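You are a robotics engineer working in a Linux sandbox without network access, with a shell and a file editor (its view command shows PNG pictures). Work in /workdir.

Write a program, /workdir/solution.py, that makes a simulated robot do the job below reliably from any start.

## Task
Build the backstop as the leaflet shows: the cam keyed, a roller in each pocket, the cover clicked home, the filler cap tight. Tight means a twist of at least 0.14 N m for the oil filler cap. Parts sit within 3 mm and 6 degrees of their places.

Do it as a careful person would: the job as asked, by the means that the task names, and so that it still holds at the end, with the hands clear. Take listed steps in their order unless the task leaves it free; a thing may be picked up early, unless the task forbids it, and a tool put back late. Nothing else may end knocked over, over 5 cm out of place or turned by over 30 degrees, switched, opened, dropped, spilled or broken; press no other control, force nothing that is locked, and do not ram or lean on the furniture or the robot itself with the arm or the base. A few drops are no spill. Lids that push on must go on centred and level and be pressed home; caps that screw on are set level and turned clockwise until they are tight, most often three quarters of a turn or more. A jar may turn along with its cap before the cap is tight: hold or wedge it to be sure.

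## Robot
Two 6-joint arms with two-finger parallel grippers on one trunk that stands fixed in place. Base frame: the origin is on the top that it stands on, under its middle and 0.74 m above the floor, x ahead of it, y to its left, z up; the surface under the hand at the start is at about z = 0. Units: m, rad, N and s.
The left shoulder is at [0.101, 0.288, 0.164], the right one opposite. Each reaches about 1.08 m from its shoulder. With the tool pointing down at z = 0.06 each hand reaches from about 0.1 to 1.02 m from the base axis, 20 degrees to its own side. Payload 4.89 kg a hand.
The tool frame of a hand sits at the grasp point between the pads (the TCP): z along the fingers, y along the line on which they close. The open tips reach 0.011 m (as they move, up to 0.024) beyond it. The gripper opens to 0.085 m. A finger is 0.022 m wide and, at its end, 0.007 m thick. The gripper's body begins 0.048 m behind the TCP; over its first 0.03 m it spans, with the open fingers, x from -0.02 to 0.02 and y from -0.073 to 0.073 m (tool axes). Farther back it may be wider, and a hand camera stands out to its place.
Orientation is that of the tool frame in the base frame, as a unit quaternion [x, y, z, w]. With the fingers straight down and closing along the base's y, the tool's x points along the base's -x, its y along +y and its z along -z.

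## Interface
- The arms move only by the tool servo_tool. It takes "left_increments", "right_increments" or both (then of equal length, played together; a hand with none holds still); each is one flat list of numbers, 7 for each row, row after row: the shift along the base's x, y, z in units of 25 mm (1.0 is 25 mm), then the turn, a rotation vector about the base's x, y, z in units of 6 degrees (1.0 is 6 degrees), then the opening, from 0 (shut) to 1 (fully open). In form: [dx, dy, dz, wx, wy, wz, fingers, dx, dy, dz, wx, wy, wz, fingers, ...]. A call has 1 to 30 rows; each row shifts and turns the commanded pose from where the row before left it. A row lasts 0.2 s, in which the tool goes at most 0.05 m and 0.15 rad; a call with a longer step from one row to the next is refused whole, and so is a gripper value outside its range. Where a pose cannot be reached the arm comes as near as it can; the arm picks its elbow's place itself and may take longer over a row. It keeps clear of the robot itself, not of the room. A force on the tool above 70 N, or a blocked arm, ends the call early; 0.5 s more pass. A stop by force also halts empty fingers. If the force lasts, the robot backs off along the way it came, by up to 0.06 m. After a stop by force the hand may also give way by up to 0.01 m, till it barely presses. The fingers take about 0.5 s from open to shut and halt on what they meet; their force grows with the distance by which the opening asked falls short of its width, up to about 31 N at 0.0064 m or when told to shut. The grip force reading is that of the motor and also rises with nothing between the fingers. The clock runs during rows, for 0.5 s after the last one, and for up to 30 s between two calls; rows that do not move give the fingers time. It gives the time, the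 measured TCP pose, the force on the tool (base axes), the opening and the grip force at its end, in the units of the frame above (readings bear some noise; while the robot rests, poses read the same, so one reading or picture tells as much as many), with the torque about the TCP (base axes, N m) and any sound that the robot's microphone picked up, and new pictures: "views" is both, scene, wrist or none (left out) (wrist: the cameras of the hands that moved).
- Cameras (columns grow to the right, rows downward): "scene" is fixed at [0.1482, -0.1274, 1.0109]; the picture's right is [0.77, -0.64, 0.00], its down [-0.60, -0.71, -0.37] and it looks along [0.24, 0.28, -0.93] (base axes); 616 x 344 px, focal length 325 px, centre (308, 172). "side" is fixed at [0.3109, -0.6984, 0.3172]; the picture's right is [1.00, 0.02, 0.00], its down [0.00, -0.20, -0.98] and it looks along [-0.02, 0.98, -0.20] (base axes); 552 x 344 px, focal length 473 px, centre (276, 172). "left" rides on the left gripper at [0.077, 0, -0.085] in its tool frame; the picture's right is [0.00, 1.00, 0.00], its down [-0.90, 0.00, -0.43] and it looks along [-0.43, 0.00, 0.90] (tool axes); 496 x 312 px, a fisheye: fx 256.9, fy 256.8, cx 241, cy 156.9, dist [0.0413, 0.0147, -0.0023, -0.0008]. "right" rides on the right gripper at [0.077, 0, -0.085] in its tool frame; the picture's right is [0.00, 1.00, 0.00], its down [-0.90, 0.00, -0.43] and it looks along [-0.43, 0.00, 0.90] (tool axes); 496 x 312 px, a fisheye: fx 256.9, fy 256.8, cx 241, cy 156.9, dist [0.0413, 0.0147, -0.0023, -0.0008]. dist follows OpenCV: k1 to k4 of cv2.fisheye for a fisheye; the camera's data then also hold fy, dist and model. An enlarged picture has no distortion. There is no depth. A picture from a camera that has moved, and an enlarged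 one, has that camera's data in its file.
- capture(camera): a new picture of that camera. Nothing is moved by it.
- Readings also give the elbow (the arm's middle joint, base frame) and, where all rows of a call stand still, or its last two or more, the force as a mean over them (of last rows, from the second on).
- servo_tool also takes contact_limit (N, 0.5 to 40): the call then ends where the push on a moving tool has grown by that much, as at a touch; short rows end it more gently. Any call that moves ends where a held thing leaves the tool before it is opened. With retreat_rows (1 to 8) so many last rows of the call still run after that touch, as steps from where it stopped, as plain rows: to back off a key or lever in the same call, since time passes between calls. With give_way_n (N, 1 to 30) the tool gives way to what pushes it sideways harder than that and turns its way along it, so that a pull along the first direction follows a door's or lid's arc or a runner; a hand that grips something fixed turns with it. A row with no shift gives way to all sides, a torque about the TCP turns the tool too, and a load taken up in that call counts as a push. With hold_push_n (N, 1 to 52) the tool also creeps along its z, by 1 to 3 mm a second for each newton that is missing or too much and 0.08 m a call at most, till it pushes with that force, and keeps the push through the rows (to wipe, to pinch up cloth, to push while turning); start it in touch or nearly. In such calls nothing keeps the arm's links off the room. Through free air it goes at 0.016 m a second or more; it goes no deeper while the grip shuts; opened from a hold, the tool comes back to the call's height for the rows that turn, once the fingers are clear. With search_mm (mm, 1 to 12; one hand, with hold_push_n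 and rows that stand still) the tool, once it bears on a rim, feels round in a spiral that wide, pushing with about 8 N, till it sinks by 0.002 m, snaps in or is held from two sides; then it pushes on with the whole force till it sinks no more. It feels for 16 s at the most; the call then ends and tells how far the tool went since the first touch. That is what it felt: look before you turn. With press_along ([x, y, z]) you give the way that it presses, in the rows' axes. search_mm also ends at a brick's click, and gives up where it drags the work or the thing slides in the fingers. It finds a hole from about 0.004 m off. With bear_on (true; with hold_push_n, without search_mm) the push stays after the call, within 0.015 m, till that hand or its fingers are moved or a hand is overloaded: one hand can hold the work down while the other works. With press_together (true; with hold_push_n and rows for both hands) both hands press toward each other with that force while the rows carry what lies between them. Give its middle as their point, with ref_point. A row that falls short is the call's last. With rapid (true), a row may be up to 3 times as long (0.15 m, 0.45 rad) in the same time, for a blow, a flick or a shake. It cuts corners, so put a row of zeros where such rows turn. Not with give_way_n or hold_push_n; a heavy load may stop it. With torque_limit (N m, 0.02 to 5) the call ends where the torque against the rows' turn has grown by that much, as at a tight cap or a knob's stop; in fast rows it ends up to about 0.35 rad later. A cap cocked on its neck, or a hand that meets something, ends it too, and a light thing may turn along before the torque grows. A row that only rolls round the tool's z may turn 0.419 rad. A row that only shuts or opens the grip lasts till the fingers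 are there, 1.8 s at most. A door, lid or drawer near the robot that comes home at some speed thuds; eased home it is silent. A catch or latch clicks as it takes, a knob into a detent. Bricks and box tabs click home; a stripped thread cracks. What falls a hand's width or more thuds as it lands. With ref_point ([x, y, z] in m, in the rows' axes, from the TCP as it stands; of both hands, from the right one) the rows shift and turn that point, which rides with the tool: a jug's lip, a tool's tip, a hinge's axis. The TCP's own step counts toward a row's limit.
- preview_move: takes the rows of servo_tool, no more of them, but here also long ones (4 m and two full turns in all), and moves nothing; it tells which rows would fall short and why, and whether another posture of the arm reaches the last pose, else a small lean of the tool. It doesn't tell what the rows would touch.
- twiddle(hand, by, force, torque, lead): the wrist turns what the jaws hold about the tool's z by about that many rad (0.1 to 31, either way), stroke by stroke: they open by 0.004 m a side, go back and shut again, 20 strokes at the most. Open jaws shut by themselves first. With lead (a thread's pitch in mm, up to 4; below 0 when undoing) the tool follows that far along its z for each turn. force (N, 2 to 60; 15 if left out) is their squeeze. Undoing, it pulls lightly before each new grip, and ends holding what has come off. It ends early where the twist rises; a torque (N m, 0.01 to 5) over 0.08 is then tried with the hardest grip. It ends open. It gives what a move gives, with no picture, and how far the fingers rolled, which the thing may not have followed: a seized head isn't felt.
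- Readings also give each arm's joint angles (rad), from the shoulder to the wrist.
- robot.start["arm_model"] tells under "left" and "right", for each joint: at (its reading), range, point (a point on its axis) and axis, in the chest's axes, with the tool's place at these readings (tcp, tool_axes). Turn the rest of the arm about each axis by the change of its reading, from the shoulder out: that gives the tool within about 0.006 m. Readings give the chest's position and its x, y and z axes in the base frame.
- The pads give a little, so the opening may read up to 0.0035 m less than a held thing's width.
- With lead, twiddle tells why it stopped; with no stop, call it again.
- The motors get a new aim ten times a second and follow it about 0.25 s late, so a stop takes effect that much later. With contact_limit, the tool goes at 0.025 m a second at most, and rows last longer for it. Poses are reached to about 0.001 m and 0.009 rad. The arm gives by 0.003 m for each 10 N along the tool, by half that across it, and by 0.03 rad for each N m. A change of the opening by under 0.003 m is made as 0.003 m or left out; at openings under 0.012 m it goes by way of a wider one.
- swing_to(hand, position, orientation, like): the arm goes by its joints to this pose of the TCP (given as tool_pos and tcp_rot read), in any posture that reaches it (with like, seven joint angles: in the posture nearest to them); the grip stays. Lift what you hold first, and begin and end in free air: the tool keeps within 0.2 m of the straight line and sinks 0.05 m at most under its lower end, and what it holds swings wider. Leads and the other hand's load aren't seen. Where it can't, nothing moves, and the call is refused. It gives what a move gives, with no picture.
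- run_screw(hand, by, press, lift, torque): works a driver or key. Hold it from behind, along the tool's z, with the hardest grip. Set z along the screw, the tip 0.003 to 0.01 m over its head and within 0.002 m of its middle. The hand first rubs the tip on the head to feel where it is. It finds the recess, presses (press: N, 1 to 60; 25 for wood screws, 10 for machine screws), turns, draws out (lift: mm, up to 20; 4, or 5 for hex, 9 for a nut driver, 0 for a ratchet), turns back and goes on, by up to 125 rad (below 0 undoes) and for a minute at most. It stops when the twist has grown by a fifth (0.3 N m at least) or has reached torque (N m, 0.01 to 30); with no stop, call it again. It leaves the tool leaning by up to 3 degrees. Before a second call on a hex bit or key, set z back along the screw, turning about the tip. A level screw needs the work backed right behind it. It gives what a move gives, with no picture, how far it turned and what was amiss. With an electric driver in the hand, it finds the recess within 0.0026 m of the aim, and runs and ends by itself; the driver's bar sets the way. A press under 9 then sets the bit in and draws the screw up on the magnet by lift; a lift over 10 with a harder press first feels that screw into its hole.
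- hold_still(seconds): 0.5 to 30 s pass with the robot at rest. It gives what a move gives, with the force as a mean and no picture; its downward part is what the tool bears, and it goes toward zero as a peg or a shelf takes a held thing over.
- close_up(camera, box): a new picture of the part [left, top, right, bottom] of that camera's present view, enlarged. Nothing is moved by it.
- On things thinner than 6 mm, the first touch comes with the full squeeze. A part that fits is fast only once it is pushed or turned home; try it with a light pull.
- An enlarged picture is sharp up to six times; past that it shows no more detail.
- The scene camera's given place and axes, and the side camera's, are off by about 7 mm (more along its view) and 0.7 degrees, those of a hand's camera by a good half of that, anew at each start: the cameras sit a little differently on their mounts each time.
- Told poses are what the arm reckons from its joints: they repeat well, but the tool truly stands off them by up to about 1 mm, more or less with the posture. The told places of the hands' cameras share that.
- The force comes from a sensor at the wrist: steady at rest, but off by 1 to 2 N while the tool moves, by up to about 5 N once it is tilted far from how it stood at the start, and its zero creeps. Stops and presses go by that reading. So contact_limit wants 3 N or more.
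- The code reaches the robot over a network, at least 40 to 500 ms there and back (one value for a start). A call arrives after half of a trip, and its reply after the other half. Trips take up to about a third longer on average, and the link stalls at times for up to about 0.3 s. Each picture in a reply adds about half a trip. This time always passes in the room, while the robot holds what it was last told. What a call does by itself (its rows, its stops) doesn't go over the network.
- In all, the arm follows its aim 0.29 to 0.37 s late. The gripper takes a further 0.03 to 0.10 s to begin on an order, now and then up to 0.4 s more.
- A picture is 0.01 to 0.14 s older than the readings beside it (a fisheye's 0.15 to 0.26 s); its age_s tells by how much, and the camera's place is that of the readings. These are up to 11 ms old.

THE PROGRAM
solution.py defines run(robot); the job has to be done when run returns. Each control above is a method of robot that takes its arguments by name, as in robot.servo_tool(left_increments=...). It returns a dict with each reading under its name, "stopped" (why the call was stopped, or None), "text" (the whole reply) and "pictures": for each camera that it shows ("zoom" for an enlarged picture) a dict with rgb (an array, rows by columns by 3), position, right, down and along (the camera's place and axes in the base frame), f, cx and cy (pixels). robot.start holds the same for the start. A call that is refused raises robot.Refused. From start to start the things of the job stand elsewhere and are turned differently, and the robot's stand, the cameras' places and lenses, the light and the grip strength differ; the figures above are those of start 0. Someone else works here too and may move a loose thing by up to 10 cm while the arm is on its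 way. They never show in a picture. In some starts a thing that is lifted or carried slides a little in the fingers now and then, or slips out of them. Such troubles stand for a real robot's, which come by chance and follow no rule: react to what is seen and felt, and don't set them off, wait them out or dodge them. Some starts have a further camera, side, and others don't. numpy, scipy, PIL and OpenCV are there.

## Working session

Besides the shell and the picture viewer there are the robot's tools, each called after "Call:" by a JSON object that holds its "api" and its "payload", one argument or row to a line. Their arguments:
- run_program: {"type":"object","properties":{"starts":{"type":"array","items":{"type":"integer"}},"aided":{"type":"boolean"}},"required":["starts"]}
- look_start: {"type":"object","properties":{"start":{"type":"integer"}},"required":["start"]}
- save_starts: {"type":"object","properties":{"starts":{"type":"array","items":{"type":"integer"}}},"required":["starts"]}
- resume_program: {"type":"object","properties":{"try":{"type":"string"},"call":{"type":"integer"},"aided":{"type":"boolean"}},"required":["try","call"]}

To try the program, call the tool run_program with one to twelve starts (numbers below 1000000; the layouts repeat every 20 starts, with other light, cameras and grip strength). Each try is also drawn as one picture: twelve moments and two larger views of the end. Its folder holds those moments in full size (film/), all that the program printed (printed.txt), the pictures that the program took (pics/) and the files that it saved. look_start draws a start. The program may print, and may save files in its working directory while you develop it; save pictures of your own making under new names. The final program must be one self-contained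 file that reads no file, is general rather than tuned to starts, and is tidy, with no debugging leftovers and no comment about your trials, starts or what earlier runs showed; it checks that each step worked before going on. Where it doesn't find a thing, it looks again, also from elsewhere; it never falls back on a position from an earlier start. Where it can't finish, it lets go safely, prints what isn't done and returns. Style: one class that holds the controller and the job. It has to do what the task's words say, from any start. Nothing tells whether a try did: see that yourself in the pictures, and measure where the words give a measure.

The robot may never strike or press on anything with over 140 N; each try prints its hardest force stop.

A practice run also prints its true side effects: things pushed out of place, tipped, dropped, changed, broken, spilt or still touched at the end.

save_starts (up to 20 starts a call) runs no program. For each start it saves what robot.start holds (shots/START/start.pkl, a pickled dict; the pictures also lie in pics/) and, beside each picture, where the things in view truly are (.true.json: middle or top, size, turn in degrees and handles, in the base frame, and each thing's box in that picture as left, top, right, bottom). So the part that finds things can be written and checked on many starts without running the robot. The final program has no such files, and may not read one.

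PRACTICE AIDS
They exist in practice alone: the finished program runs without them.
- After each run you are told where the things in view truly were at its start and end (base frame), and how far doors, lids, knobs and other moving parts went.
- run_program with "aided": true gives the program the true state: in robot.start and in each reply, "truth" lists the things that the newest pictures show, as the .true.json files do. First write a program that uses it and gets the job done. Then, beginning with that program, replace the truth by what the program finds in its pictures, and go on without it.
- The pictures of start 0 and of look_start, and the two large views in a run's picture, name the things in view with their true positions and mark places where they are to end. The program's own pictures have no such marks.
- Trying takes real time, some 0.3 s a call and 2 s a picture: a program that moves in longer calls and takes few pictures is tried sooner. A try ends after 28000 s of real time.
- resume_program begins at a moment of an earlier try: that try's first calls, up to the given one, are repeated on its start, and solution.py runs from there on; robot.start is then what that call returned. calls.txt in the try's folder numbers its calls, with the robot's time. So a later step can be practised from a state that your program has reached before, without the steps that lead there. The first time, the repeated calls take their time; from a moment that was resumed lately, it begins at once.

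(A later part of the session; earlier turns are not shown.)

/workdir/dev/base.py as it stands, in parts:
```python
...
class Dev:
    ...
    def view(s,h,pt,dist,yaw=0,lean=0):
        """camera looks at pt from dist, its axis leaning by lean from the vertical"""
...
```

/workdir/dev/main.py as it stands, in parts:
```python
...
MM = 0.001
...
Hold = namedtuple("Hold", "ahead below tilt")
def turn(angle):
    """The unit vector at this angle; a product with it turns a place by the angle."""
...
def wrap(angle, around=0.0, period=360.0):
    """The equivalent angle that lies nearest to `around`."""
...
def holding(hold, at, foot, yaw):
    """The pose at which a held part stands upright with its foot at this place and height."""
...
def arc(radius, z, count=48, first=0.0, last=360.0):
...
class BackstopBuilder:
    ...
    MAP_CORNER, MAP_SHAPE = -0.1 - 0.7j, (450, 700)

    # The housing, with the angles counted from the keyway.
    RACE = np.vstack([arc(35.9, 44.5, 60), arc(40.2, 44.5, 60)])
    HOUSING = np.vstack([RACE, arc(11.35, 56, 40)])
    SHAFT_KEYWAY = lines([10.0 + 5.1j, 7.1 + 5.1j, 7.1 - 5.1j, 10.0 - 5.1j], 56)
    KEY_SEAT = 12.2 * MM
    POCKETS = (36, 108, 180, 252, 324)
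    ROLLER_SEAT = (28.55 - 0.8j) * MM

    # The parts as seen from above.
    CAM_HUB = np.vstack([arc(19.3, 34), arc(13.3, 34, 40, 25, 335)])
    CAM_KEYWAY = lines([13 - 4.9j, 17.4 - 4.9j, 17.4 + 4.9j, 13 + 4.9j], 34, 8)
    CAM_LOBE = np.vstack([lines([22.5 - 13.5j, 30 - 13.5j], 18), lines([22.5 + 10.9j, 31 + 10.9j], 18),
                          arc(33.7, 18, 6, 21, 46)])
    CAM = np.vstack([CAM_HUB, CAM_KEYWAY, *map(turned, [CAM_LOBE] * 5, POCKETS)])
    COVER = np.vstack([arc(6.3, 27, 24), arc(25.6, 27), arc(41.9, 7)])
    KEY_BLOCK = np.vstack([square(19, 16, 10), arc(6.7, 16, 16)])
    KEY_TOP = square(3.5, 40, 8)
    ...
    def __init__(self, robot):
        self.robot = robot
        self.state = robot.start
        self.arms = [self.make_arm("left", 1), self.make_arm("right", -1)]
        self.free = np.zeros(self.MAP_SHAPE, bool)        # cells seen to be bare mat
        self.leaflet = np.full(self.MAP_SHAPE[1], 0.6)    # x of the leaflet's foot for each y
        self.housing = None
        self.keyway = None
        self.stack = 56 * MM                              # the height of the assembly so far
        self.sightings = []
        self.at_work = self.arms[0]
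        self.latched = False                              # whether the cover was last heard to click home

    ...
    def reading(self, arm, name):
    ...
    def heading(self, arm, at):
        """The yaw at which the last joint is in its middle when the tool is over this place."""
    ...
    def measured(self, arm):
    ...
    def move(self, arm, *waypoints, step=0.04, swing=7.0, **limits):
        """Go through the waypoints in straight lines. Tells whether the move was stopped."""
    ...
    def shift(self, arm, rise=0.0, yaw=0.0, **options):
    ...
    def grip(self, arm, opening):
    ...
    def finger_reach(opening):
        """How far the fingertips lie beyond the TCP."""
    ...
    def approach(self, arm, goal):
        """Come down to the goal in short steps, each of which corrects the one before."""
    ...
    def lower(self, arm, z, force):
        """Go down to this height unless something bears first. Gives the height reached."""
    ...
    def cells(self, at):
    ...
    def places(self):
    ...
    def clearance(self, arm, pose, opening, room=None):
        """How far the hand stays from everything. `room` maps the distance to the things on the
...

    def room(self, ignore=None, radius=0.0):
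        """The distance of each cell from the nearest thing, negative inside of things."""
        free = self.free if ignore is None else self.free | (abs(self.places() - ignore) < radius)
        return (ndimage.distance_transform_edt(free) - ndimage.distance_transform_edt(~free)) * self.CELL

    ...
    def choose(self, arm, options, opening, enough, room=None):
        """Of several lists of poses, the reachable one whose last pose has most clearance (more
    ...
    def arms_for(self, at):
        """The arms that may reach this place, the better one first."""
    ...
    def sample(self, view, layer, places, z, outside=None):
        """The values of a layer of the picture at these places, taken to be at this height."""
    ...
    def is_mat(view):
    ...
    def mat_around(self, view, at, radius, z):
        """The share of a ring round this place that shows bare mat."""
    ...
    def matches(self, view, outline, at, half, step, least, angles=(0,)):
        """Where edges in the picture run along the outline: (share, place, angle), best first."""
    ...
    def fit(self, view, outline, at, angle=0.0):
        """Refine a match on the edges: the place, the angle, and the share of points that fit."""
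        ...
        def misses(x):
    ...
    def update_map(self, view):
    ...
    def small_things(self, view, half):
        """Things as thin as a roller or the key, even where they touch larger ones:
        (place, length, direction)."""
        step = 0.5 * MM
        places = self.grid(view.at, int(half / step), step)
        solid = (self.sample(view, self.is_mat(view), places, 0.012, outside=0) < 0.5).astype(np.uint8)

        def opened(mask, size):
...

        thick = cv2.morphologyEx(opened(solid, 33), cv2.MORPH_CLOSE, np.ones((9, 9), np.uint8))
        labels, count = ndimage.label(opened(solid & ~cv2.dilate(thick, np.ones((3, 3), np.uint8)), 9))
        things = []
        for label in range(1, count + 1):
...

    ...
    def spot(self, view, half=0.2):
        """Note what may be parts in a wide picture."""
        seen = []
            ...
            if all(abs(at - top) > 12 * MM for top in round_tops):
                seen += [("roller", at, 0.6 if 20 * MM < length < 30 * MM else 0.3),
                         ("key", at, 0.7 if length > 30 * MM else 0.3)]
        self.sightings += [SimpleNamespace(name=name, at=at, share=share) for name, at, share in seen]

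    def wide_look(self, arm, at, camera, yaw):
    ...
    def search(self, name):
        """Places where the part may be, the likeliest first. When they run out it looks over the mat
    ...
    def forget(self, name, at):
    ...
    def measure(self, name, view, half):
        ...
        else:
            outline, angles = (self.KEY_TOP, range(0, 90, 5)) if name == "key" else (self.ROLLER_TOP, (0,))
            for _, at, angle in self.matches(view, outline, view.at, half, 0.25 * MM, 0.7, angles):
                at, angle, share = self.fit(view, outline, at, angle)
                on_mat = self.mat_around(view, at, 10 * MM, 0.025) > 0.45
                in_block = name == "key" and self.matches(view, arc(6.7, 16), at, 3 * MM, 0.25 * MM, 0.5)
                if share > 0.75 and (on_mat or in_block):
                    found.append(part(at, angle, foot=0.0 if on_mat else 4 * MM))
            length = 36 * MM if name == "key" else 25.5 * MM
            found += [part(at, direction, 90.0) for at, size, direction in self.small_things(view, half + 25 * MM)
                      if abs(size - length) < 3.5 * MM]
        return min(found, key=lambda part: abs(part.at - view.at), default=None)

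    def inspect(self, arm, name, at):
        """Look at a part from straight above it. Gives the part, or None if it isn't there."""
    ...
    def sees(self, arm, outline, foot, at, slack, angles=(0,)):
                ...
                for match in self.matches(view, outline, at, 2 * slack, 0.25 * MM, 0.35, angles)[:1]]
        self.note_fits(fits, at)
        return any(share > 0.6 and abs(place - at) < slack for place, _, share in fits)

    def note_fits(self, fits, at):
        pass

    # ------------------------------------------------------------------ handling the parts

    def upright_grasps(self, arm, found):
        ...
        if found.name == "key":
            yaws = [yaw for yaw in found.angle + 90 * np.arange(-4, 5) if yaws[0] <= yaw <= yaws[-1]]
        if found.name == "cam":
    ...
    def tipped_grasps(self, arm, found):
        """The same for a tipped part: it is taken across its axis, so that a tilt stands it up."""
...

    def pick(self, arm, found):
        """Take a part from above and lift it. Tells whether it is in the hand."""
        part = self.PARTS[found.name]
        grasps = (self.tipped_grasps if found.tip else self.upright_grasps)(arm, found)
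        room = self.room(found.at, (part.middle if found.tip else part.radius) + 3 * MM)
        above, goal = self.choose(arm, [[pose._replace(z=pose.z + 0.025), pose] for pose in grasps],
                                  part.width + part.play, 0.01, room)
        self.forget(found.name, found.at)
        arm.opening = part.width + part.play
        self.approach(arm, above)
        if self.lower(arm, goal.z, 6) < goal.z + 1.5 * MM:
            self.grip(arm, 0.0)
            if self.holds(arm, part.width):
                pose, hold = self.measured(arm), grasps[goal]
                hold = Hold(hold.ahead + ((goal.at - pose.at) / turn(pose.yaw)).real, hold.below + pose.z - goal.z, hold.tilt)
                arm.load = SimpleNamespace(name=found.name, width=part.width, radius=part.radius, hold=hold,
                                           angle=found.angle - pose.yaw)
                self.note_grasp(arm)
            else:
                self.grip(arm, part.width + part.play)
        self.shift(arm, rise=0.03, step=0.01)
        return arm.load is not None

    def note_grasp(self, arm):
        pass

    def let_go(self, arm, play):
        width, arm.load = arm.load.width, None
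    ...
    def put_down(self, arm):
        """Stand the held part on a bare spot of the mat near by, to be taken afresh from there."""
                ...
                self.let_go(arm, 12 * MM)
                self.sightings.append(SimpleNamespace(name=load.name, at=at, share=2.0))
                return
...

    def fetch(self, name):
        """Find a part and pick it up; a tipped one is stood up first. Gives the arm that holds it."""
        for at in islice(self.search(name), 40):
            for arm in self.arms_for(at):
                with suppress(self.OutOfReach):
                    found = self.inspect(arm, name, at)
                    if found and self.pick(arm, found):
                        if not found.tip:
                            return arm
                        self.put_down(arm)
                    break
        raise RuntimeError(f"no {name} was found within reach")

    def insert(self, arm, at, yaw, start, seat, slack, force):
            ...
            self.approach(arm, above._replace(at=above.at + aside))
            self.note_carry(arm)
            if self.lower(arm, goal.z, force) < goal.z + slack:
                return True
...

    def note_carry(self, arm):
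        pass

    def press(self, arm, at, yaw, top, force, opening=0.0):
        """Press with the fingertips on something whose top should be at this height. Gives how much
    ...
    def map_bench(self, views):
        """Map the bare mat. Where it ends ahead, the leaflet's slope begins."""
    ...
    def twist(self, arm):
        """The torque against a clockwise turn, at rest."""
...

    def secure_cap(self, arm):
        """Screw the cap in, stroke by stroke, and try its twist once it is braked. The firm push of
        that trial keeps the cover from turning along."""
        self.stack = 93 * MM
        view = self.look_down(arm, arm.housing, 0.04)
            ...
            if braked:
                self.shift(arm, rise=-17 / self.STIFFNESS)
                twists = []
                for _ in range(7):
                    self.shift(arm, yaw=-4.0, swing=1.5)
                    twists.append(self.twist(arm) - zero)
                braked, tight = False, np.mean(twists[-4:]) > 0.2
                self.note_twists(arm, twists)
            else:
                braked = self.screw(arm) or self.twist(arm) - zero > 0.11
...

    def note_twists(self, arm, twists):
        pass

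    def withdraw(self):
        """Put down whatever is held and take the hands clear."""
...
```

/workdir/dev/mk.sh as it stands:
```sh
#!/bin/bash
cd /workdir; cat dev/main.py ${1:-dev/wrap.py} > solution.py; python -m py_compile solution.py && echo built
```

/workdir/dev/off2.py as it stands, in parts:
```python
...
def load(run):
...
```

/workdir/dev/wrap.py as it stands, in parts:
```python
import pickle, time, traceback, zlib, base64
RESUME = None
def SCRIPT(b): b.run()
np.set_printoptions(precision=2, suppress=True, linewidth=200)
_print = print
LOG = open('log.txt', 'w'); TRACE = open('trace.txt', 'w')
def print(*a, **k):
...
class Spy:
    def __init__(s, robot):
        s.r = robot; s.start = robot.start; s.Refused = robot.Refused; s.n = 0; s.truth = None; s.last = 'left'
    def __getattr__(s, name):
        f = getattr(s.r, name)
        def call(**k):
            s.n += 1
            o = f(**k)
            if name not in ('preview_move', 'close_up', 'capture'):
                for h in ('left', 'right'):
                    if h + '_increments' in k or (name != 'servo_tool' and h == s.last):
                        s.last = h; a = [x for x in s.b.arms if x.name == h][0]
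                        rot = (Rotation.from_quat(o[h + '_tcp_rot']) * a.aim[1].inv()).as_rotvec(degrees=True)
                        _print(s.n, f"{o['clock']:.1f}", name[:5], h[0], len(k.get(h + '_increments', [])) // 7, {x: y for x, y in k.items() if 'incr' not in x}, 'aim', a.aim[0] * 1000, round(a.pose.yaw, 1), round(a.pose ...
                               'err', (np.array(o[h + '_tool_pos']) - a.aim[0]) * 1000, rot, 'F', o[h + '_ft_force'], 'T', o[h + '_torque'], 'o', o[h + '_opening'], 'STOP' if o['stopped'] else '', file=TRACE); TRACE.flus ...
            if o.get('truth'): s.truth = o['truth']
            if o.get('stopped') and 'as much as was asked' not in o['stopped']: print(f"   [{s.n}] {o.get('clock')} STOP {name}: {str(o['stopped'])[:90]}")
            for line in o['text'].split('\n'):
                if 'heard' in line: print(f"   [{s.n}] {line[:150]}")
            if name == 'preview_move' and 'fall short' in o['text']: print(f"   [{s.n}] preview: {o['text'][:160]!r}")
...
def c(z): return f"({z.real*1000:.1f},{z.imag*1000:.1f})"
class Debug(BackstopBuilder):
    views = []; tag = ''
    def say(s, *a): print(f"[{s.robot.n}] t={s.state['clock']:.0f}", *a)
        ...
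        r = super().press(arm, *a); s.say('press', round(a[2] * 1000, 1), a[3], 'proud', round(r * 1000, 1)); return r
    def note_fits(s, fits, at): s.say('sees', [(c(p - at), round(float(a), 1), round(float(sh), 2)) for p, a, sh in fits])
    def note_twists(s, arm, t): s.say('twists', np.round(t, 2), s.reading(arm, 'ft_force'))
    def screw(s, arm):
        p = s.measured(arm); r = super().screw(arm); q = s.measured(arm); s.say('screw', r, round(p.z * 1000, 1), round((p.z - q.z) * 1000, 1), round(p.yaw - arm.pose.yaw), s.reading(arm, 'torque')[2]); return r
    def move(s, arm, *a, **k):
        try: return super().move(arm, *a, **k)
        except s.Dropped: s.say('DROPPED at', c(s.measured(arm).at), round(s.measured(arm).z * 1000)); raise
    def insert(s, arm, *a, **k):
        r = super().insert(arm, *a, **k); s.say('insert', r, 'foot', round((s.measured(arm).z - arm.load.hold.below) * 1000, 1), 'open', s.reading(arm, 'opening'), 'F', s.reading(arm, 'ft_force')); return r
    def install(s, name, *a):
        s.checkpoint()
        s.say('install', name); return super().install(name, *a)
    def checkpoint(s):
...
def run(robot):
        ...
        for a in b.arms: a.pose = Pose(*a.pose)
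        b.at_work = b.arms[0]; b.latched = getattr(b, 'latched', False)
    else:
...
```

```bash
cd /workdir/dev; python - <<'E'
s=open('main.py').read()
def rep(a,b,n=1):
    global s
    assert s.count(a)==n,(s.count(a),a)
    s=s.replace(a,b)
# hooks out
rep("        self.note_fits(fits, at)\n","")
rep("""    def note_fits(self, fits, at):
        pass

""","")
rep("                self.note_grasp(arm)\n","")
rep("""    def note_grasp(self, arm):
        pass

""","")
rep("            self.note_carry(arm)\n","")
rep("""    def note_carry(self, arm):
        pass

""","")
rep("""    def note_twists(self, arm, twists):
        pass

""","")
# cap
rep('''    def secure_cap(self, arm):
        """Screw the cap in, stroke by stroke, and try its twist once it is braked. The firm push of
        that trial keeps the cover from turning along."""
''','''    def tighten(self, arm, zero):
        """Turn on in short steps till the cap is hard on its seat. Gives the twist that it took."""
        self.shift(arm, rise=-6 / self.STIFFNESS)
        twists = [0.0, 0.0]
        while len(twists) < 14 and np.median(twists[-3:]) < 1.7 * self.TIGHT:
            self.shift(arm, yaw=-4.0, swing=1.5)
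            twists.append(self.reading(arm, "torque")[2] - zero)
        return np.median(twists[-3:])

    def secure_cap(self, arm):
        """Screw the cap in, stroke by stroke, and tighten it once it is braked."""
''')
rep('''                self.shift(arm, rise=-17 / self.STIFFNESS)
                twists = []
                for _ in range(7):
                    self.shift(arm, yaw=-4.0, swing=1.5)
                    twists.append(self.twist(arm) - zero)
                braked, tight = False, np.mean(twists[-4:]) > 0.2
                self.note_twists(arm, twists)
''' if 'note_twists' in s else '''                self.shift(arm, rise=-17 / self.STIFFNESS)
                twists = []
                for _ in range(7):
                    self.shift(arm, yaw=-4.0, swing=1.5)
                    twists.append(self.twist(arm) - zero)
                braked, tight = False, np.mean(twists[-4:]) > 0.2
''','''                braked, tight = False, self.tighten(arm, zero) > 1.3 * self.TIGHT
''')
rep("    ROLLER_SEAT = (28.55 - 0.8j) * MM\n","    ROLLER_SEAT = (28.55 - 0.8j) * MM\n    TIGHT = 0.14                 # the twist asked for the cap, in N m\n")
# key yaw
rep("yaws = [yaw for yaw in found.angle + 90 * np.arange(-4, 5) if yaws[0] <= yaw <= yaws[-1]]",
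    "yaws = [yaw for yaw in wrap(found.angle, self.keyway, 90) + 180 * np.arange(-3, 4) if yaws[0] <= yaw <= yaws[-1]]")
# measure
rep('''            outline, angles = (self.KEY_TOP, range(0, 90, 5)) if name == "key" else (self.ROLLER_TOP, (0,))
            for _, at, angle in self.matches(view, outline, view.at, half, 0.25 * MM, 0.7, angles):
                at, angle, share = self.fit(view, outline, at, angle)
                on_mat = self.mat_around(view, at, 10 * MM, 0.025) > 0.45
                in_block = name == "key" and self.matches(view, arc(6.7, 16), at, 3 * MM, 0.25 * MM, 0.5)
                if share > 0.75 and (on_mat or in_block):
                    found.append(part(at, angle, foot=0.0 if on_mat else 4 * MM))
            length = 36 * MM if name == "key" else 25.5 * MM
            found += [part(at, direction, 90.0) for at, size, direction in self.small_things(view, half + 25 * MM)
                      if abs(size - length) < 3.5 * MM]
''','''            length = 2 * self.PARTS[name].middle
            found = [part(at, direction, 90.0) for at, size, direction in self.small_things(view, half + 25 * MM)
                     if abs(size - length) < 3.5 * MM]
            lying = [other.at for other in found]
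            outline, angles = (self.KEY_TOP, range(0, 90, 5)) if name == "key" else (self.ROLLER_TOP, (0,))
            for _, at, angle in self.matches(view, outline, view.at, half, 0.25 * MM, 0.55, angles):
                at, angle, share = self.fit(view, outline, at, angle)
                on_mat = self.mat_around(view, at, 10 * MM, 0.025) > 0.45
                in_block = name == "key" and self.matches(view, arc(6.7, 16), at, 3 * MM, 0.25 * MM, 0.5)
                least = 0.85 if any(abs(at - other) < length / 2 for other in lying) else 0.65
                if share > least and (on_mat or in_block):
                    found.append(part(at, angle, foot=0.0 if on_mat else 4 * MM))
''')
rep("solid = (self.sample(view, self.is_mat(view), places, 0.012, outside=0) < 0.5).astype(np.uint8)",
    "mat = self.sample(view, self.is_mat(view), places, 0.012, outside=-9)\n        solid = (mat < 0.5).astype(np.uint8)")
rep("thick = cv2.morphologyEx(opened(solid, 33), cv2.MORPH_CLOSE, np.ones((9, 9), np.uint8))",
    "thick = cv2.morphologyEx(opened(solid, 33) | (mat < 0), cv2.MORPH_CLOSE, np.ones((9, 9), np.uint8))")
# sightings on the bench only
rep('''        self.sightings += [SimpleNamespace(name=name, at=at, share=share) for name, at, share in seen]
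''','''        for name, at, share in seen:
            if self.on_bench(at):
                self.expect(name, at, share)

    def on_bench(self, at):
        """Whether this place lies on the mat, short of the leaflet and off the robot's own feet."""
        outline = cv2.convexHull(np.float32(np.argwhere(ndimage.binary_erosion(self.free, iterations=3))))
        row, column = self.cells(at)
        return (cv2.pointPolygonTest(outline, (float(row), float(column)), True) > 2
                and at.real < self.leaflet[column] + 0.01
                and abs(at) > 0.07 and all(abs(at - arm.base) > 0.1 for arm in self.arms))

    def expect(self, name, at, share):
        self.sightings.append(SimpleNamespace(name=name, at=at, share=share))
''')
rep('''                seen += [("roller", at, 0.6 if 20 * MM < length < 30 * MM else 0.3),
''','''                seen += [("roller", at, 0.6 if 10 * MM < length < 15 * MM or 20 * MM < length < 30 * MM else 0.3),
''')
rep("self.sightings.append(SimpleNamespace(name=load.name, at=at, share=2.0))","self.expect(load.name, at, 2.0)")
rep('''    def room(self, ignore=None, radius=0.0):
        """The distance of each cell from the nearest thing, negative inside of things."""
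        free = self.free if ignore is None else self.free | (abs(self.places() - ignore) < radius)
''','''    def room(self, ignore=False):
        """The distance of each cell from the nearest thing, negative inside of things."""
        free = self.free | ignore
''')
rep('''    def pick(self, arm, found):
        """Take a part from above and lift it. Tells whether it is in the hand."""
        part = self.PARTS[found.name]
        grasps = (self.tipped_grasps if found.tip else self.upright_grasps)(arm, found)
        room = self.room(found.at, (part.middle if found.tip else part.radius) + 3 * MM)
        above, goal = self.choose(arm, [[pose._replace(z=pose.z + 0.025), pose] for pose in grasps],
                                  part.width + part.play, 0.01, room)
        self.forget(found.name, found.at)
        arm.opening = part.width + part.play
        self.approach(arm, above)
        if self.lower(arm, goal.z, 6) < goal.z + 1.5 * MM:
            self.grip(arm, 0.0)
            if self.holds(arm, part.width):
                pose, hold = self.measured(arm), grasps[goal]
                hold = Hold(hold.ahead + ((goal.at - pose.at) / turn(pose.yaw)).real, hold.below + pose.z - goal.z, hold.tilt)
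                arm.load = SimpleNamespace(name=found.name, width=part.width, radius=part.radius, hold=hold,
                                           angle=found.angle - pose.yaw)
            else:
                self.grip(arm, part.width + part.play)
        self.shift(arm, rise=0.03, step=0.01)
        return arm.load is not None
''','''    def end_grasps(self, arm, found):
        """Poses at which to take a lying part by its ends, only to move it to a freer spot."""
        below = self.finger_reach(2 * self.PARTS[found.name].middle) + MM
        yaws = wrap(found.angle + np.array([90, 270]), self.heading(arm, found.at))
        holds = [Hold(ahead * MM, below, 0) for ahead in (0, -7, 7)]
        return {holding(hold, found.at, 0.0, yaw): hold for hold in holds for yaw in yaws}

    def plan_grasp(self, arm, found):
        """How to take a part: the pose, the hold and the width between the fingers. A lying part is
        taken by its ends if its sides are hemmed in, and the other way after a miss."""
        part, local = self.PARTS[found.name], (self.places() - found.at) / turn(found.angle)
        if found.tip == 90:
            room = self.room((abs(local.real) < part.middle + 3 * MM) & (abs(local.imag) < part.width / 2 + 2.5 * MM))
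            ways = [(self.tipped_grasps(arm, found), part.width), (self.end_grasps(arm, found), 2 * part.middle)]
            ways.sort(key=lambda way: -min(0, max(self.clearance(arm, pose, way[1] + part.play, room) for pose in way[0])))
            grasps, width = ways[sum(abs(at - found.at) < 0.015 for at in self.misses) % 2]
        else:
            room = self.room(abs(local) < (part.middle if found.tip else part.radius) + 3 * MM)
            grasps, width = (self.tipped_grasps if found.tip else self.upright_grasps)(arm, found), part.width
        options = [[pose._replace(z=pose.z + 0.025), pose] for pose in grasps]
        pose = self.choose(arm, options, width + part.play, 0.01, room)[1]
        return pose, grasps[pose], width

    def pick(self, arm, found):
        """Take a part from above and lift it. Tells whether it is in the hand."""
        part = self.PARTS[found.name]
        goal, hold, width = self.plan_grasp(arm, found)
        self.forget(found.name, found.at)
        arm.opening = width + part.play
        self.approach(arm, goal._replace(z=goal.z + 0.025))
        if self.lower(arm, goal.z, 6) < goal.z + 1.5 * MM:
            self.grip(arm, 0.0)
            if self.holds(arm, width):
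                pose = self.measured(arm)
                hold = Hold(hold.ahead + ((goal.at - pose.at) / turn(pose.yaw)).real, hold.below + pose.z - goal.z, hold.tilt)
                arm.load = SimpleNamespace(name=found.name, width=width, radius=max(part.radius, width / 2),
                                           hold=hold, angle=found.angle - pose.yaw)
            else:
                self.grip(arm, width + part.play)
        if not arm.load:
            self.misses.append(found.at)
            if sum(abs(at - found.at) < 0.015 for at in self.misses) < 3:
                self.expect(found.name, found.at, 0.55)
        self.shift(arm, rise=0.03, step=0.01)
        return arm.load is not None
''')
rep("        self.sightings = []\n","        self.sightings = []                               # where parts may be\n        self.misses = []                                  # where a grasp has failed\n")
rep('''    def fetch(self, name):
        """Find a part and pick it up; a tipped one is stood up first. Gives the arm that holds it."""
        for at in islice(self.search(name), 40):
            for arm in self.arms_for(at):
                with suppress(self.OutOfReach):
                    found = self.inspect(arm, name, at)
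                    if found and self.pick(arm, found):
                        if not found.tip:
                            return arm
                        self.put_down(arm)
                    break
        raise RuntimeError(f"no {name} was found within reach")
''','''    def take(self, name):
        """Find a part and pick it up. Gives the arm that holds it, and whether the part had tipped."""
        for at in islice(self.search(name), 40):
            for arm in self.arms_for(at):
                with suppress(self.OutOfReach):
                    found = self.inspect(arm, name, at)
                    if found and self.pick(arm, found):
                        return arm, found.tip
                    break
        raise RuntimeError(f"no {name} was found within reach")

    def fetch(self, name):
        """Get a part into a hand, upright; a tipped one is stood up first. Gives the arm."""
        for _ in range(6):
            arm, tipped = self.take(name)
            if not tipped:
                return arm
            self.put_down(arm)
        raise RuntimeError(f"the {name} won't stand up")
''')
open('main.py','w').write(s)

w=open('wrap.py').read()
w=w.replace("""    def note_fits(s, fits, at): s.say('sees', [(c(p - at), round(float(a), 1), round(float(sh), 2)) for p, a, sh in fits])
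    def note_twists(s, arm, t): s.say('twists', np.round(t, 2), s.reading(arm, 'ft_force'))
""","""    def fit(s, *a):
        s.last_fit = r = super().fit(*a); return r
    def sees(s, arm, outline, foot, at, *a):
        s.last_fit = None; r = super().sees(arm, outline, foot, at, *a); f = s.last_fit
        s.say('sees', r, f and (c(f[0] - at), round(float(f[1]), 1), round(float(f[2]), 2))); return r
    def tighten(s, arm, zero):
        y = arm.pose.yaw; r = super().tighten(arm, zero); s.say('tighten', round(r, 3), round(y - arm.pose.yaw), s.reading(arm, 'torque')[2], s.reading(arm, 'ft_force')); return r
""")
w=w.replace("b.latched = getattr(b, 'latched', False)","b.latched = getattr(b, 'latched', False); b.misses = getattr(b, 'misses', [])")
open('wrap.py','w').write(w)
E
grep -n "note_" main.py; ./mk.sh
cat > t32.py <<'E'
from off2 import *
import os
for run in ('030_start211','030_start237','030_start228','030_start238','023_start207'):
    if not os.path.exists('/workdir/runs/'+run): continue
    b,views=load(run)
    S=[v for v in views if v.tag=='survey']
    b.map_bench(S[:6])
    print(run,len(S))
    for i in range(0,len(S),6):
        b.sightings=[]; t=time.time()
        for v in S[i:i+6]: b.update_map(v)
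        for v in S[i:i+6]: b.spot(v)
        print('  ',round(time.time()-t,1),[(x.name,round(x.at.real*1000),round(x.at.imag*1000),round(float(x.share),1)) for x in b.sightings if x.name=='roller'])
E
python t32.py
```

```text
built
030_start211 18
   4.2 [('roller', 368, 195, 0.8), ('roller', 242, 178, 0.3), ('roller', 368, 194, 0.9), ('roller', 321, -205, 0.9), ('roller', 426, -207, 0.9), ('roller', 365, -163, 0.6), ('roller', 525, -181, 0.6), ('roller', 320, -205, 0.9), ('roller', 426, -207, 0.9), ('roller', 367, -168, 0.9), ('roller', 321, -205, 0.9), ('roller', 163, -137, 0.9)]
   3.8 [('roller', 597, 288, 0.6), ('roller', 53, 243, 0.6), ('roller', 334, -214, 0.6), ('roller', 335, -212, 0.6), ('roller', 335, -212, 0.6)]
   3.8 [('roller', 367, -432, 0.3), ('roller', 380, 440, 0.3)]
030_start237 36
   3.6 [('roller', 270, 2, 0.9), ('roller', 516, 40, 0.9), ('roller', 486, -80, 0.6), ('roller', 259, 45, 0.9), ('roller', 271, 2, 0.9), ('roller', 194, 210, 0.6), ('roller', 208, 177, 0.6), ('roller', 271, 0, 0.9), ('roller', 485, -75, 0.9), ('roller', 516, 38, 0.8), ('roller', 271, 1, 0.9), ('roller', 260, 45, 0.9), ('roller', 157, -182, 0.9)]
   3.5 [('roller', 380, 0, 0.6), ('roller', 514, 35, 0.6), ('roller', 379, -3, 0.6), ('roller', 515, 32, 0.6)]
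   3.4 [('roller', 351, -103, 0.6)]
   3.7 [('roller', 124, 168, 0.3), ('roller', 348, -95, 0.6), ('roller', 127, -148, 0.3), ('roller', 348, -96, 0.6)]
   3.5 [('roller', 267, 525, 0.3), ('roller', 350, -96, 0.6)]
   3.6 [('roller', 317, -401, 0.3), ('roller', 342, -406, 0.6), ('roller', 351, -398, 0.3), ('roller', 356, -414, 0.6), ('roller', 358, -393, 0.3), ('roller', 376, -397, 0.6), ('roller', 348, -95, 0.6), ('roller', 348, -96, 0.6)]
030_start228 6
   3.6 [('roller', 267, 518, 0.6), ('roller', 300, 196, 0.6), ('roller', 334, 104, 0.9), ('roller', 349, 167, 0.3), ('roller', 351, 202, 0.6), ('roller', 334, 104, 0.9), ('roller', 269, -78, 0.8), ('roller', 297, 188, 0.3), ('roller', 371, -402, 0.9), ('roller', 400, -236, 0.9), ('roller', 349, -217, 0.3), ('roller', 548, -204, 0.3), ('roller', 400, -236, 0.9), ('roller', 269, -79, 0.9), ('roller', 349, -224, 0.9), ('roller', 269, -80, 0.9), ('roller', 83, -250, 0.3)]
030_start238 6
   3.5 [('roller', 285, 511, 0.3), ('roller', 472, 131, 0.6), ('roller', 195, 119, 0.6), ('roller', 229, 129, 0.6), ('roller', 251, 101, 0.3), ('roller', 396, -109, 0.9), ('roller', 366, -123, 0.9), ('roller', 305, -97, 0.9), ('roller', 199, -228, 0.9), ('roller', 305, -97, 0.9), ('roller', 229, 73, 0.6)]
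```

```bash
cd /workdir/dev; python - <<'E'
w=open('wrap.py').read()
w=w.replace("RESUME = None\n","RESUME = None\nINJECT = {}\nWHERE = (0.0, 1.0)\n")
w=w.replace("""            s.n += 1
            o = f(**k)
""","""            s.n += 1
            if name == 'servo_tool' and s.drop:
                arm, goal, left = s.drop; key = arm.name + '_increments'
                if key in k and arm.load:
                    rows = np.array(k[key]).reshape(-1, 7); p = np.array(s.b.state[arm.name + '_tool_pos']) + np.cumsum(rows[:, :3], 0) * 0.025
                    near = np.nonzero(abs(p[:, 0] + 1j * p[:, 1] - goal) <= left)[0]
                    if len(near):
                        i = max(0, near[0] - 1); rows = np.vstack([rows, np.zeros((5, 7))])[:min(30, i + 7)]
                        rows[i:i + 4, 6] = (arm.load.width + 0.006) / 0.085; k[key] = [float(x) for x in rows.ravel()]; s.drop = None
                        print(f'   [{s.n}] INJECT {arm.load.name} at', c(complex(*p[near[0], :2]) - s.b.housing), 'from housing, z', round(p[near[0], 2] * 1000))
                        o = f(**k); o = s.r.servo_tool(**{key: [0.0] * 28}); s.n += 1; o['stopped'] = 'injected'; return o
            o = f(**k)
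""")
w=w.replace("s.last = 'left'\n","s.last = 'left'; s.drop = None; s.rng = np.random.default_rng(int(robot.start['pictures']['left']['rgb'].sum()))\n")
w=w.replace("""        except s.Dropped: s.say('DROPPED at', c(s.measured(arm).at), round(s.measured(arm).z * 1000)); raise
    def insert(s, arm, *a, **k):
""","""        except s.Dropped: s.say('DROPPED at', c(s.measured(arm).at), round(s.measured(arm).z * 1000)); s.where(name); raise
    def where(s, name):
        s.robot.hold_still(seconds=2.0); T = {}
        for cam in ('scene', s.at_work.name):
            for t in s.robot.capture(camera=cam).get('truth') or []: T[t['name'], tuple(t['centre'])] = t
        for t in T.values():
            if name + ' ' in t['name'] + ' ' and (name != 'roller' or t['tilt'] > 3 or abs(complex(*t['centre'][:2]) - s.housing) < 0.09 and abs(t['centre'][2] - 0.031) > 0.002):
                d = complex(*t['centre'][:2]) - s.housing
                print('      truth', t['name'], 'from housing', c(d), 'r', round(abs(d) * 1000), 'z', t['centre'][2], 'tilt', t['tilt'], 'yaw', t['yaw'])
    def insert(s, arm, *a, **k):
        spy = s.robot
        if s.fresh and spy.rng.random() < INJECT.get(arm.load.name, 0):
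            way = abs(arm.pose.at - a[0]); spy.drop = arm, a[0] - arm.load.hold.ahead * turn(a[1]), (0.002 + way * spy.rng.uniform(*WHERE) if WHERE[1] > 0.5 else spy.rng.uniform(*WHERE))
        s.fresh = False
""")
w=w.replace("        try: return super().move(arm, *a, **k)\n","        name = arm.load and arm.load.name\n        try: return super().move(arm, *a, **k)\n")
w=w.replace("        s.checkpoint()\n","        s.checkpoint(); s.fresh = True\n")
w=w.replace("views = []; tag = ''","views = []; tag = ''; fresh = False")
open('wrap.py','w').write(w)
E
cat > mk.sh <<'E'
#!/bin/bash
# mk.sh ['extra python']
cd /workdir; cat dev/main.py dev/wrap.py > solution.py; echo "$1" >> solution.py; python -m py_compile solution.py && echo built
E
./mk.sh "INJECT = dict(cam=0.4, key=0.4, roller=0.4, cover=0.5, cap=0.6)"
```

```text
built
```

Call:
{"api": "run_program", "payload": {
  "starts": [300,301,302,303,304,305],
  "aided": true
}}

```text
start 300: the program ran to its end; ended at 1222 s after 732 calls; force stops 0; side effects: none; picture: runs/032_start300/film.png
truly, at the start (base frame, m): star cam middle [0.223, 0.116, 0.017], turned -158.0 degrees; black shaft key middle [0.43, 0.215, 0.022], turned -90.0 degrees; clutch roller middle [0.317, 0.142, 0.013], turned -21.0 degrees; clutch roller middle [0.364, -0.114, 0.013], turned -168.0 degrees; clutch roller middle [0.454, -0.109, 0.013], turned 81.0 degrees; clutch roller middle [0.238, -0.015, 0.013], turned -175.0 degrees; clutch roller middle [0.27, -0.01, 0.013], turned 18.0 degrees; backstop cover middle [0.346, 0.44, 0.014], turned -85.0 degrees; oil filler cap middle [0.32, 0.204, 0.012], turned 171.0 degrees; backstop leaflet middle [0.622, 0.038, 0.133], turned -80.0 degrees; wire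 brush middle [0.66, 0.495, 0.02], turned -110.0 degrees; masking tape middle [0.64, -0.305, 0.013], turned -90.0 degrees
truly, at the end (base frame, m): star cam middle [0.389, 0.095, 0.035], turned -90.0 degrees; black shaft key middle [0.377, 0.095, 0.042], turned -89.0 degrees; clutch roller middle [0.366, 0.079, 0.031], turned 22.0 degrees; clutch roller middle [0.4, 0.122, 0.031], turned -127.0 degrees; clutch roller middle [0.418, 0.095, 0.031], turned 121.0 degrees; clutch roller middle [0.367, 0.112, 0.031], turned 85.0 degrees; clutch roller middle [0.398, 0.067, 0.031], turned 124.0 degrees; backstop cover middle [0.39, 0.095, 0.058], turned -85.0 degrees; oil filler cap middle [0.325, 0.211, 0.012], turned 148.0 degrees; wire brush middle [0.66, 0.495, 0.02], turned -110.0 degrees
Not done: cap (no cap was found within reach).

start 301: the program ran to its end; ended at 500 s after 286 calls; force stops 0; side effects: none; picture: runs/032_start301/film.png
truly, at the start (base frame, m): star cam middle [0.223, 0.202, 0.017], turned 146.0 degrees; black shaft key middle [0.38, 0.215, 0.022], turned -90.0 degrees; clutch roller middle [0.303, 0.25, 0.013], turned -51.0 degrees; clutch roller middle [0.202, 0.071, 0.013], turned -19.0 degrees; clutch roller middle [0.335, 0.211, 0.013], turned -87.0 degrees; clutch roller middle [0.357, -0.121, 0.013], turned -40.0 degrees; clutch roller middle [0.333, -0.03, 0.013], turned -108.0 degrees; backstop cover middle [0.354, 0.375, 0.014], turned -110.0 degrees; oil filler cap middle [0.307, -0.289, 0.012], turned 33.0 degrees; backstop leaflet middle [0.586, 0.066, 0.133], turned -90.0 degrees; wire brush middle [0.61, 0.495, 0.02], turned -110.0 degrees; masking tape middle [0.59, -0.305, 0.013],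 turned -90.0 degrees
truly, at the end (base frame, m): star cam middle [0.207, 0.162, 0.017], turned -119.0 degrees; black shaft key middle [0.38, 0.215, 0.022], turned -90.0 degrees; clutch roller middle [0.303, 0.25, 0.013], turned -51.0 degrees; clutch roller middle [0.202, 0.071, 0.013], turned -19.0 degrees; clutch roller middle [0.335, 0.211, 0.013], turned -87.0 degrees; clutch roller middle [0.357, -0.121, 0.013], turned -40.0 degrees; clutch roller middle [0.333, -0.03, 0.013], turned -108.0 degrees; backstop cover middle [0.354, 0.375, 0.014], turned -110.0 degrees; oil filler cap middle [0.307, -0.289, 0.012], turned 33.0 degrees; masking tape middle [0.59, -0.305, 0.013], turned -90.0 degrees
Not done: cam, key, roller, roller, roller, roller, roller, cover, cap (no cam was found within reach).

start 302: the program ran to its end; ended at 625 s after 333 calls; force stops 0; side effects: none; picture: runs/032_start302/film.png
truly, at the start (base frame, m): star cam middle [0.33, 0.43, 0.017], turned -171.0 degrees; black shaft key middle [0.38, 0.165, 0.022], turned -90.0 degrees; clutch roller middle [0.266, 0.26, 0.013], turned -130.0 degrees; clutch roller middle [0.467, 0.112, 0.013], turned 139.0 degrees; clutch roller middle [0.401, -0.059, 0.013], turned -40.0 degrees; clutch roller middle [0.15, 0.014, 0.013], turned -49.0 degrees; clutch roller middle [0.045, -0.142, 0.013], turned -143.0 degrees; backstop cover middle [0.377, 0.263, 0.014], turned -64.0 degrees; oil filler cap middle [0.373, -0.174, 0.012], turned 54.0 degrees; backstop leaflet middle [0.599, 0.03, 0.133], turned -87.0 degrees; wire brush middle [0.61, 0.445, 0.02], turned -110.0 degrees; masking tape middle [0.59, -0.355, 0.013], turned -90.0 degrees
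truly, at the end (base frame, m): star cam middle [0.326, 0.134, 0.023], turned -128.0 degrees; black shaft key middle [0.38, 0.165, 0.022], turned -90.0 degrees; clutch roller middle [0.266, 0.26, 0.013], turned -130.0 degrees; clutch roller middle [0.467, 0.112, 0.013], turned 139.0 degrees; clutch roller middle [0.401, -0.059, 0.013], turned -40.0 degrees; clutch roller middle [0.15, 0.014, 0.013], turned -49.0 degrees; clutch roller middle [0.045, -0.142, 0.013], turned -143.0 degrees; backstop cover middle [0.377, 0.263, 0.014], turned -64.0 degrees; oil filler cap middle [0.373, -0.174, 0.012], turned 54.0 degrees; wire brush middle [0.61, 0.445, 0.02], turned -110.0 degrees; masking tape middle [0.59, -0.355, 0.013], turned -90.0 degrees
Not done: cam, key, roller, roller, roller, roller, roller, cover, cap (no cam was found within reach).

start 303: the program ran to its end; ended at 1266 s after 859 calls; force stops 0; side effects: none; picture: runs/032_start303/film.png
truly, at the start (base frame, m): star cam middle [0.223, 0.086, 0.017], turned -95.0 degrees; black shaft key middle [0.43, 0.215, 0.022], turned -90.0 degrees; clutch roller middle [0.525, 0.065, 0.013], turned 70.0 degrees; clutch roller middle [0.463, 0.024, 0.013], turned -137.0 degrees; clutch roller middle [0.496, -0.091, 0.013], turned 13.0 degrees; clutch roller middle [0.489, 0.064, 0.013], turned -159.0 degrees; clutch roller middle [0.171, -0.095, 0.013], turned 157.0 degrees; backstop cover middle [0.48, 0.383, 0.014], turned -8.0 degrees; oil filler cap middle [0.229, -0.064, 0.012], turned 175.0 degrees; backstop leaflet middle [0.656, 0.03, 0.133], turned -88.0 degrees; masking tape middle [0.64, -0.305, 0.013], turned -90.0 degrees; wire brush middle [0.66, 0.495, 0.02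], turned -110.0 degrees
truly, at the end (base frame, m): star cam middle [0.39, 0.095, 0.035], turned -90.0 degrees; black shaft key middle [0.386, 0.095, 0.074], turned -90.0 degrees; clutch roller middle [0.525, 0.065, 0.013], turned 70.0 degrees; clutch roller middle [0.463, 0.024, 0.013], turned -137.0 degrees; clutch roller middle [0.496, -0.091, 0.013], turned 13.0 degrees; clutch roller middle [0.489, 0.064, 0.013], turned -159.0 degrees; clutch roller middle [0.171, -0.095, 0.013], turned 157.0 degrees; backstop cover middle [0.48, 0.383, 0.014], turned -8.0 degrees; oil filler cap middle [0.229, -0.064, 0.012], turned 175.0 degrees
Not done: key, roller, roller, roller, roller, roller, cover, cap (no key was found within reach).

start 304: the program ran to its end; ended at 1009 s after 616 calls; force stops 0; side effects: none; picture: runs/032_start304/film.png
truly, at the start (base frame, m): star cam middle [0.239, 0.173, 0.017], turned -65.0 degrees; black shaft key middle [0.43, 0.215, 0.022], turned -90.0 degrees; clutch roller middle [0.24, 0.027, 0.013], turned 75.0 degrees; clutch roller middle [0.368, 0.223, 0.013], turned -61.0 degrees; clutch roller middle [0.294, -0.066, 0.013], turned -34.0 degrees; clutch roller middle [0.464, -0.238, 0.013], turned 34.0 degrees; clutch roller middle [0.404, -0.015, 0.013], turned -174.0 degrees; backstop cover middle [0.271, 0.412, 0.014], turned 88.0 degrees; oil filler cap middle [0.42, -0.185, 0.012], turned -62.0 degrees; backstop leaflet middle [0.584, 0.085, 0.133], turned -88.0 degrees; masking tape middle [0.64, -0.305, 0.013], turned -90.0 degrees; wire brush middle [0.66, 0.495, 0.02], turned -110.0 degrees
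truly, at the end (base frame, m): star cam middle [0.389, 0.095, 0.035], turned -89.0 degrees; black shaft key middle [0.425, 0.214, 0.028], turned -88.0 degrees; clutch roller middle [0.24, 0.027, 0.013], turned 75.0 degrees; clutch roller middle [0.368, 0.223, 0.013], turned -61.0 degrees; clutch roller middle [0.294, -0.066, 0.013], turned -34.0 degrees; clutch roller middle [0.464, -0.238, 0.013], turned 34.0 degrees; clutch roller middle [0.404, -0.015, 0.013], turned -174.0 degrees; backstop cover middle [0.271, 0.412, 0.014], turned 88.0 degrees; oil filler cap middle [0.42, -0.185, 0.012], turned -62.0 degrees; wire brush middle [0.66, 0.495, 0.02], turned -110.0 degrees
Not done: key, roller, roller, roller, roller, roller, cover, cap (no key was found within reach).

start 305: the program ran to its end; ended at 1166 s after 756 calls; force stops 0; side effects: none; picture: runs/032_start305/film.png
truly, at the start (base frame, m): star cam middle [0.233, 0.162, 0.017], turned 81.0 degrees; black shaft key middle [0.43, 0.215, 0.022], turned -90.0 degrees; clutch roller middle [0.525, 0.0, 0.013], turned -102.0 degrees; clutch roller middle [0.526, 0.048, 0.013], turned 119.0 degrees; clutch roller middle [0.153, -0.218, 0.013], turned -131.0 degrees; clutch roller middle [0.347, -0.043, 0.013], turned -43.0 degrees; clutch roller middle [0.4, -0.006, 0.013], turned -7.0 degrees; backstop cover middle [0.352, 0.3, 0.014], turned 147.0 degrees; oil filler cap middle [0.226, 0.035, 0.012], turned 29.0 degrees; masking tape middle [0.64, -0.305, 0.013], turned -90.0 degrees; wire brush middle [0.66, 0.495, 0.02], turned -110.0 degrees; backstop leaflet middle [0.662, 0.135, 0.133], turned -90.0 degrees
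truly, at the end (base frame, m): star cam middle [0.389, 0.095, 0.035], turned -89.0 degrees; black shaft key middle [0.378, 0.095, 0.042], turned -90.0 degrees; clutch roller middle [0.366, 0.079, 0.031], turned -136.0 degrees; clutch roller middle [0.418, -0.026, 0.006], turned 178.0 degrees; clutch roller middle [0.418, 0.094, 0.031], turned 55.0 degrees; clutch roller middle [0.398, 0.067, 0.031], turned -84.0 degrees; clutch roller middle [0.4, 0.122, 0.031], turned -86.0 degrees; backstop cover middle [0.352, 0.3, 0.014], turned 147.0 degrees; oil filler cap middle [0.226, 0.035, 0.012], turned 29.0 degrees; wire brush middle [0.66, 0.495, 0.02], turned -110.0 degrees
Not done: roller, cover, cap (no roller was found within reach).
```

```bash
cd /workdir/runs; for s in 300 301 302 303 304 305; do echo "== $s"; grep -v preview 032_start$s/log.txt | grep -E "INJECT|truth|DROPPED|pick .* False|put_down|heard|Not done|Trace|Error|STOP|tighten|, (90|41).0, " | cut -c1-140; done
```

```text
== 300
   [96] INJECT cam at (-97.7,12.0) from housing, z 113
[98] t=170 DROPPED at (361.7,98.4) 143
      truth star cam from housing (-175.1,57.0) r 184 z 0.017 tilt 0 yaw -143.0
   [289] INJECT roller at (-79.9,-62.4) from housing, z 116
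[291] t=463 DROPPED at (384.1,76.0) 146
      truth clutch roller from housing (-172.1,-156.0) r 232 z 0.006 tilt 90 yaw 137.0
   [343] INJECT roller at (-9.3,-116.5) from housing, z 116
[345] t=541 DROPPED at (387.7,36.0) 145
      truth clutch roller from housing (-172.1,-156.0) r 232 z 0.006 tilt 90 yaw 137.0
[436] t=697 inspect right roller (217.0,-60.0) -> ('(219.0,-61.6)', 47.3, 90.0, 0.0)
[456] t=732 put_down (236.0,20.0) yaw -48 tilt -40 foot -0.7
   [532] heard: snap
   [546] INJECT cap at (-32.0,50.1) from housing, z 125
[548] t=876 DROPPED at (371.8,123.2) 155
      truth oil filler cap from housing (-65.1,116.0) r 133 z 0.012 tilt 180 yaw 148.0
Not done: cap (no cap was found within reach).
== 301
   [95] INJECT cam at (-30.2,26.4) from housing, z 114
[97] t=161 DROPPED at (340.2,95.5) 143
      truth star cam from housing (-133.1,67.0) r 149 z 0.017 tilt 180 yaw -119.0
Not done: cam, key, roller, roller, roller, roller, roller, cover, cap (no cam was found within reach).
== 302
   [98] INJECT cam at (-0.4,24.9) from housing, z 114
[100] t=174 DROPPED at (340.3,44.7) 142
      truth star cam from housing (-14.0,89.1) r 90 z 0.023 tilt 11 yaw -128.0
Not done: cam, key, roller, roller, roller, roller, roller, cover, cap (no cam was found within reach).
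== 303
   [195] INJECT key at (13.3,59.8) from housing, z 115
[197] t=275 DROPPED at (377.7,95.2) 149
      truth black shaft key from housing (32.7,102.8) r 108 z 0.034 tilt 0 yaw -85.0
[302] t=418 inspect left key (430.0,216.0) -> ('(415.8,199.7)', 90.0, 0.0, 0.0)
[535] t=745 pick key False yaw 0 tilt 0 open 0.0201
[548] t=760 pick key False yaw 0 tilt 0 open 0.0201
[564] t=778 pick key False yaw 0 tilt 0 open 0.0201
[855] t=1258 pick key False yaw 0 tilt 0 open 0.0201
Not done: key, roller, roller, roller, roller, roller, cover, cap (no key was found within reach).
== 304
   [138] INJECT key at (31.4,99.9) from housing, z 115
[140] t=234 DROPPED at (378.3,94.4) 149
      truth black shaft key from housing (34.6,119.5) r 124 z 0.028 tilt 20 yaw -88.0
[312] t=511 pick key False yaw 0 tilt 0 open 0.02
[581] t=955 pick key False yaw 0 tilt 0 open 0.02
Not done: key, roller, roller, roller, roller, roller, cover, cap (no key was found within reach).
== 305
   [149] INJECT roller at (33.9,-26.5) from housing, z 115
[151] t=235 DROPPED at (384.9,77.2) 145
      truth clutch roller from housing (26.9,-120.9) r 124 z 0.006 tilt 90 yaw 178.0
   [208] INJECT roller at (8.9,-57.5) from housing, z 114
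[210] t=313 DROPPED at (398.6,53.1) 145
      truth clutch roller from housing (26.9,-120.9) r 124 z 0.006 tilt 90 yaw 178.0
      truth clutch roller from housing (7.9,-98.9) r 99 z 0.006 tilt 90 yaw -1.0
[354] t=516 inspect right roller (398.1,-3.0) -> ('(398.3,-3.5)', -90.0, 90.0, 0.0)
[370] t=543 put_down (500.0,-28.0) yaw -91 tilt 60 foot 0.3
[402] t=582 inspect right roller (416.9,-25.5) -> ('(417.6,-26.0)', 87.5, 90.0, 0.0)
[410] t=597 pick roller False yaw 88 tilt 50 open 0.022
[415] t=602 inspect right roller (417.6,-26.0) -> ('(417.8,-26.0)', 87.3, 90.0, 0.0)
[424] t=616 pick roller False yaw -3 tilt 0 open 0.0361
[429] t=620 inspect right roller (417.8,-26.0) -> ('(417.8,-25.8)', 87.1, 90.0, 0.0)
[435] t=631 pick roller False yaw 87 tilt 50 open 0.022
[483] t=705 inspect right roller (417.6,-25.3) -> ('(417.8,-26.0)', 87.4, 90.0, 0.0)
[489] t=713 pick roller False yaw -3 tilt 0 open 0.0363
[545] t=825 inspect right roller (416.3,-25.5) -> ('(417.9,-26.0)', 87.6, 90.0, 0.0)
[553] t=838 pick roller False yaw 88 tilt 50 open 0.0224
[653] t=992 inspect right roller (417.7,-25.5) -> ('(417.7,-26.0)', 87.3, 90.0, 0.0)
[662] t=1004 pick roller False yaw -3 tilt 0 open 0.0363
[723] t=1123 inspect right roller (416.6,-25.3) -> ('(417.5,-25.8)', 87.3, 90.0, 0.0)
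[732] t=1137 pick roller False yaw 87 tilt 50 open 0.0224
Not done: roller, cover, cap (no roller was found within reach).
```

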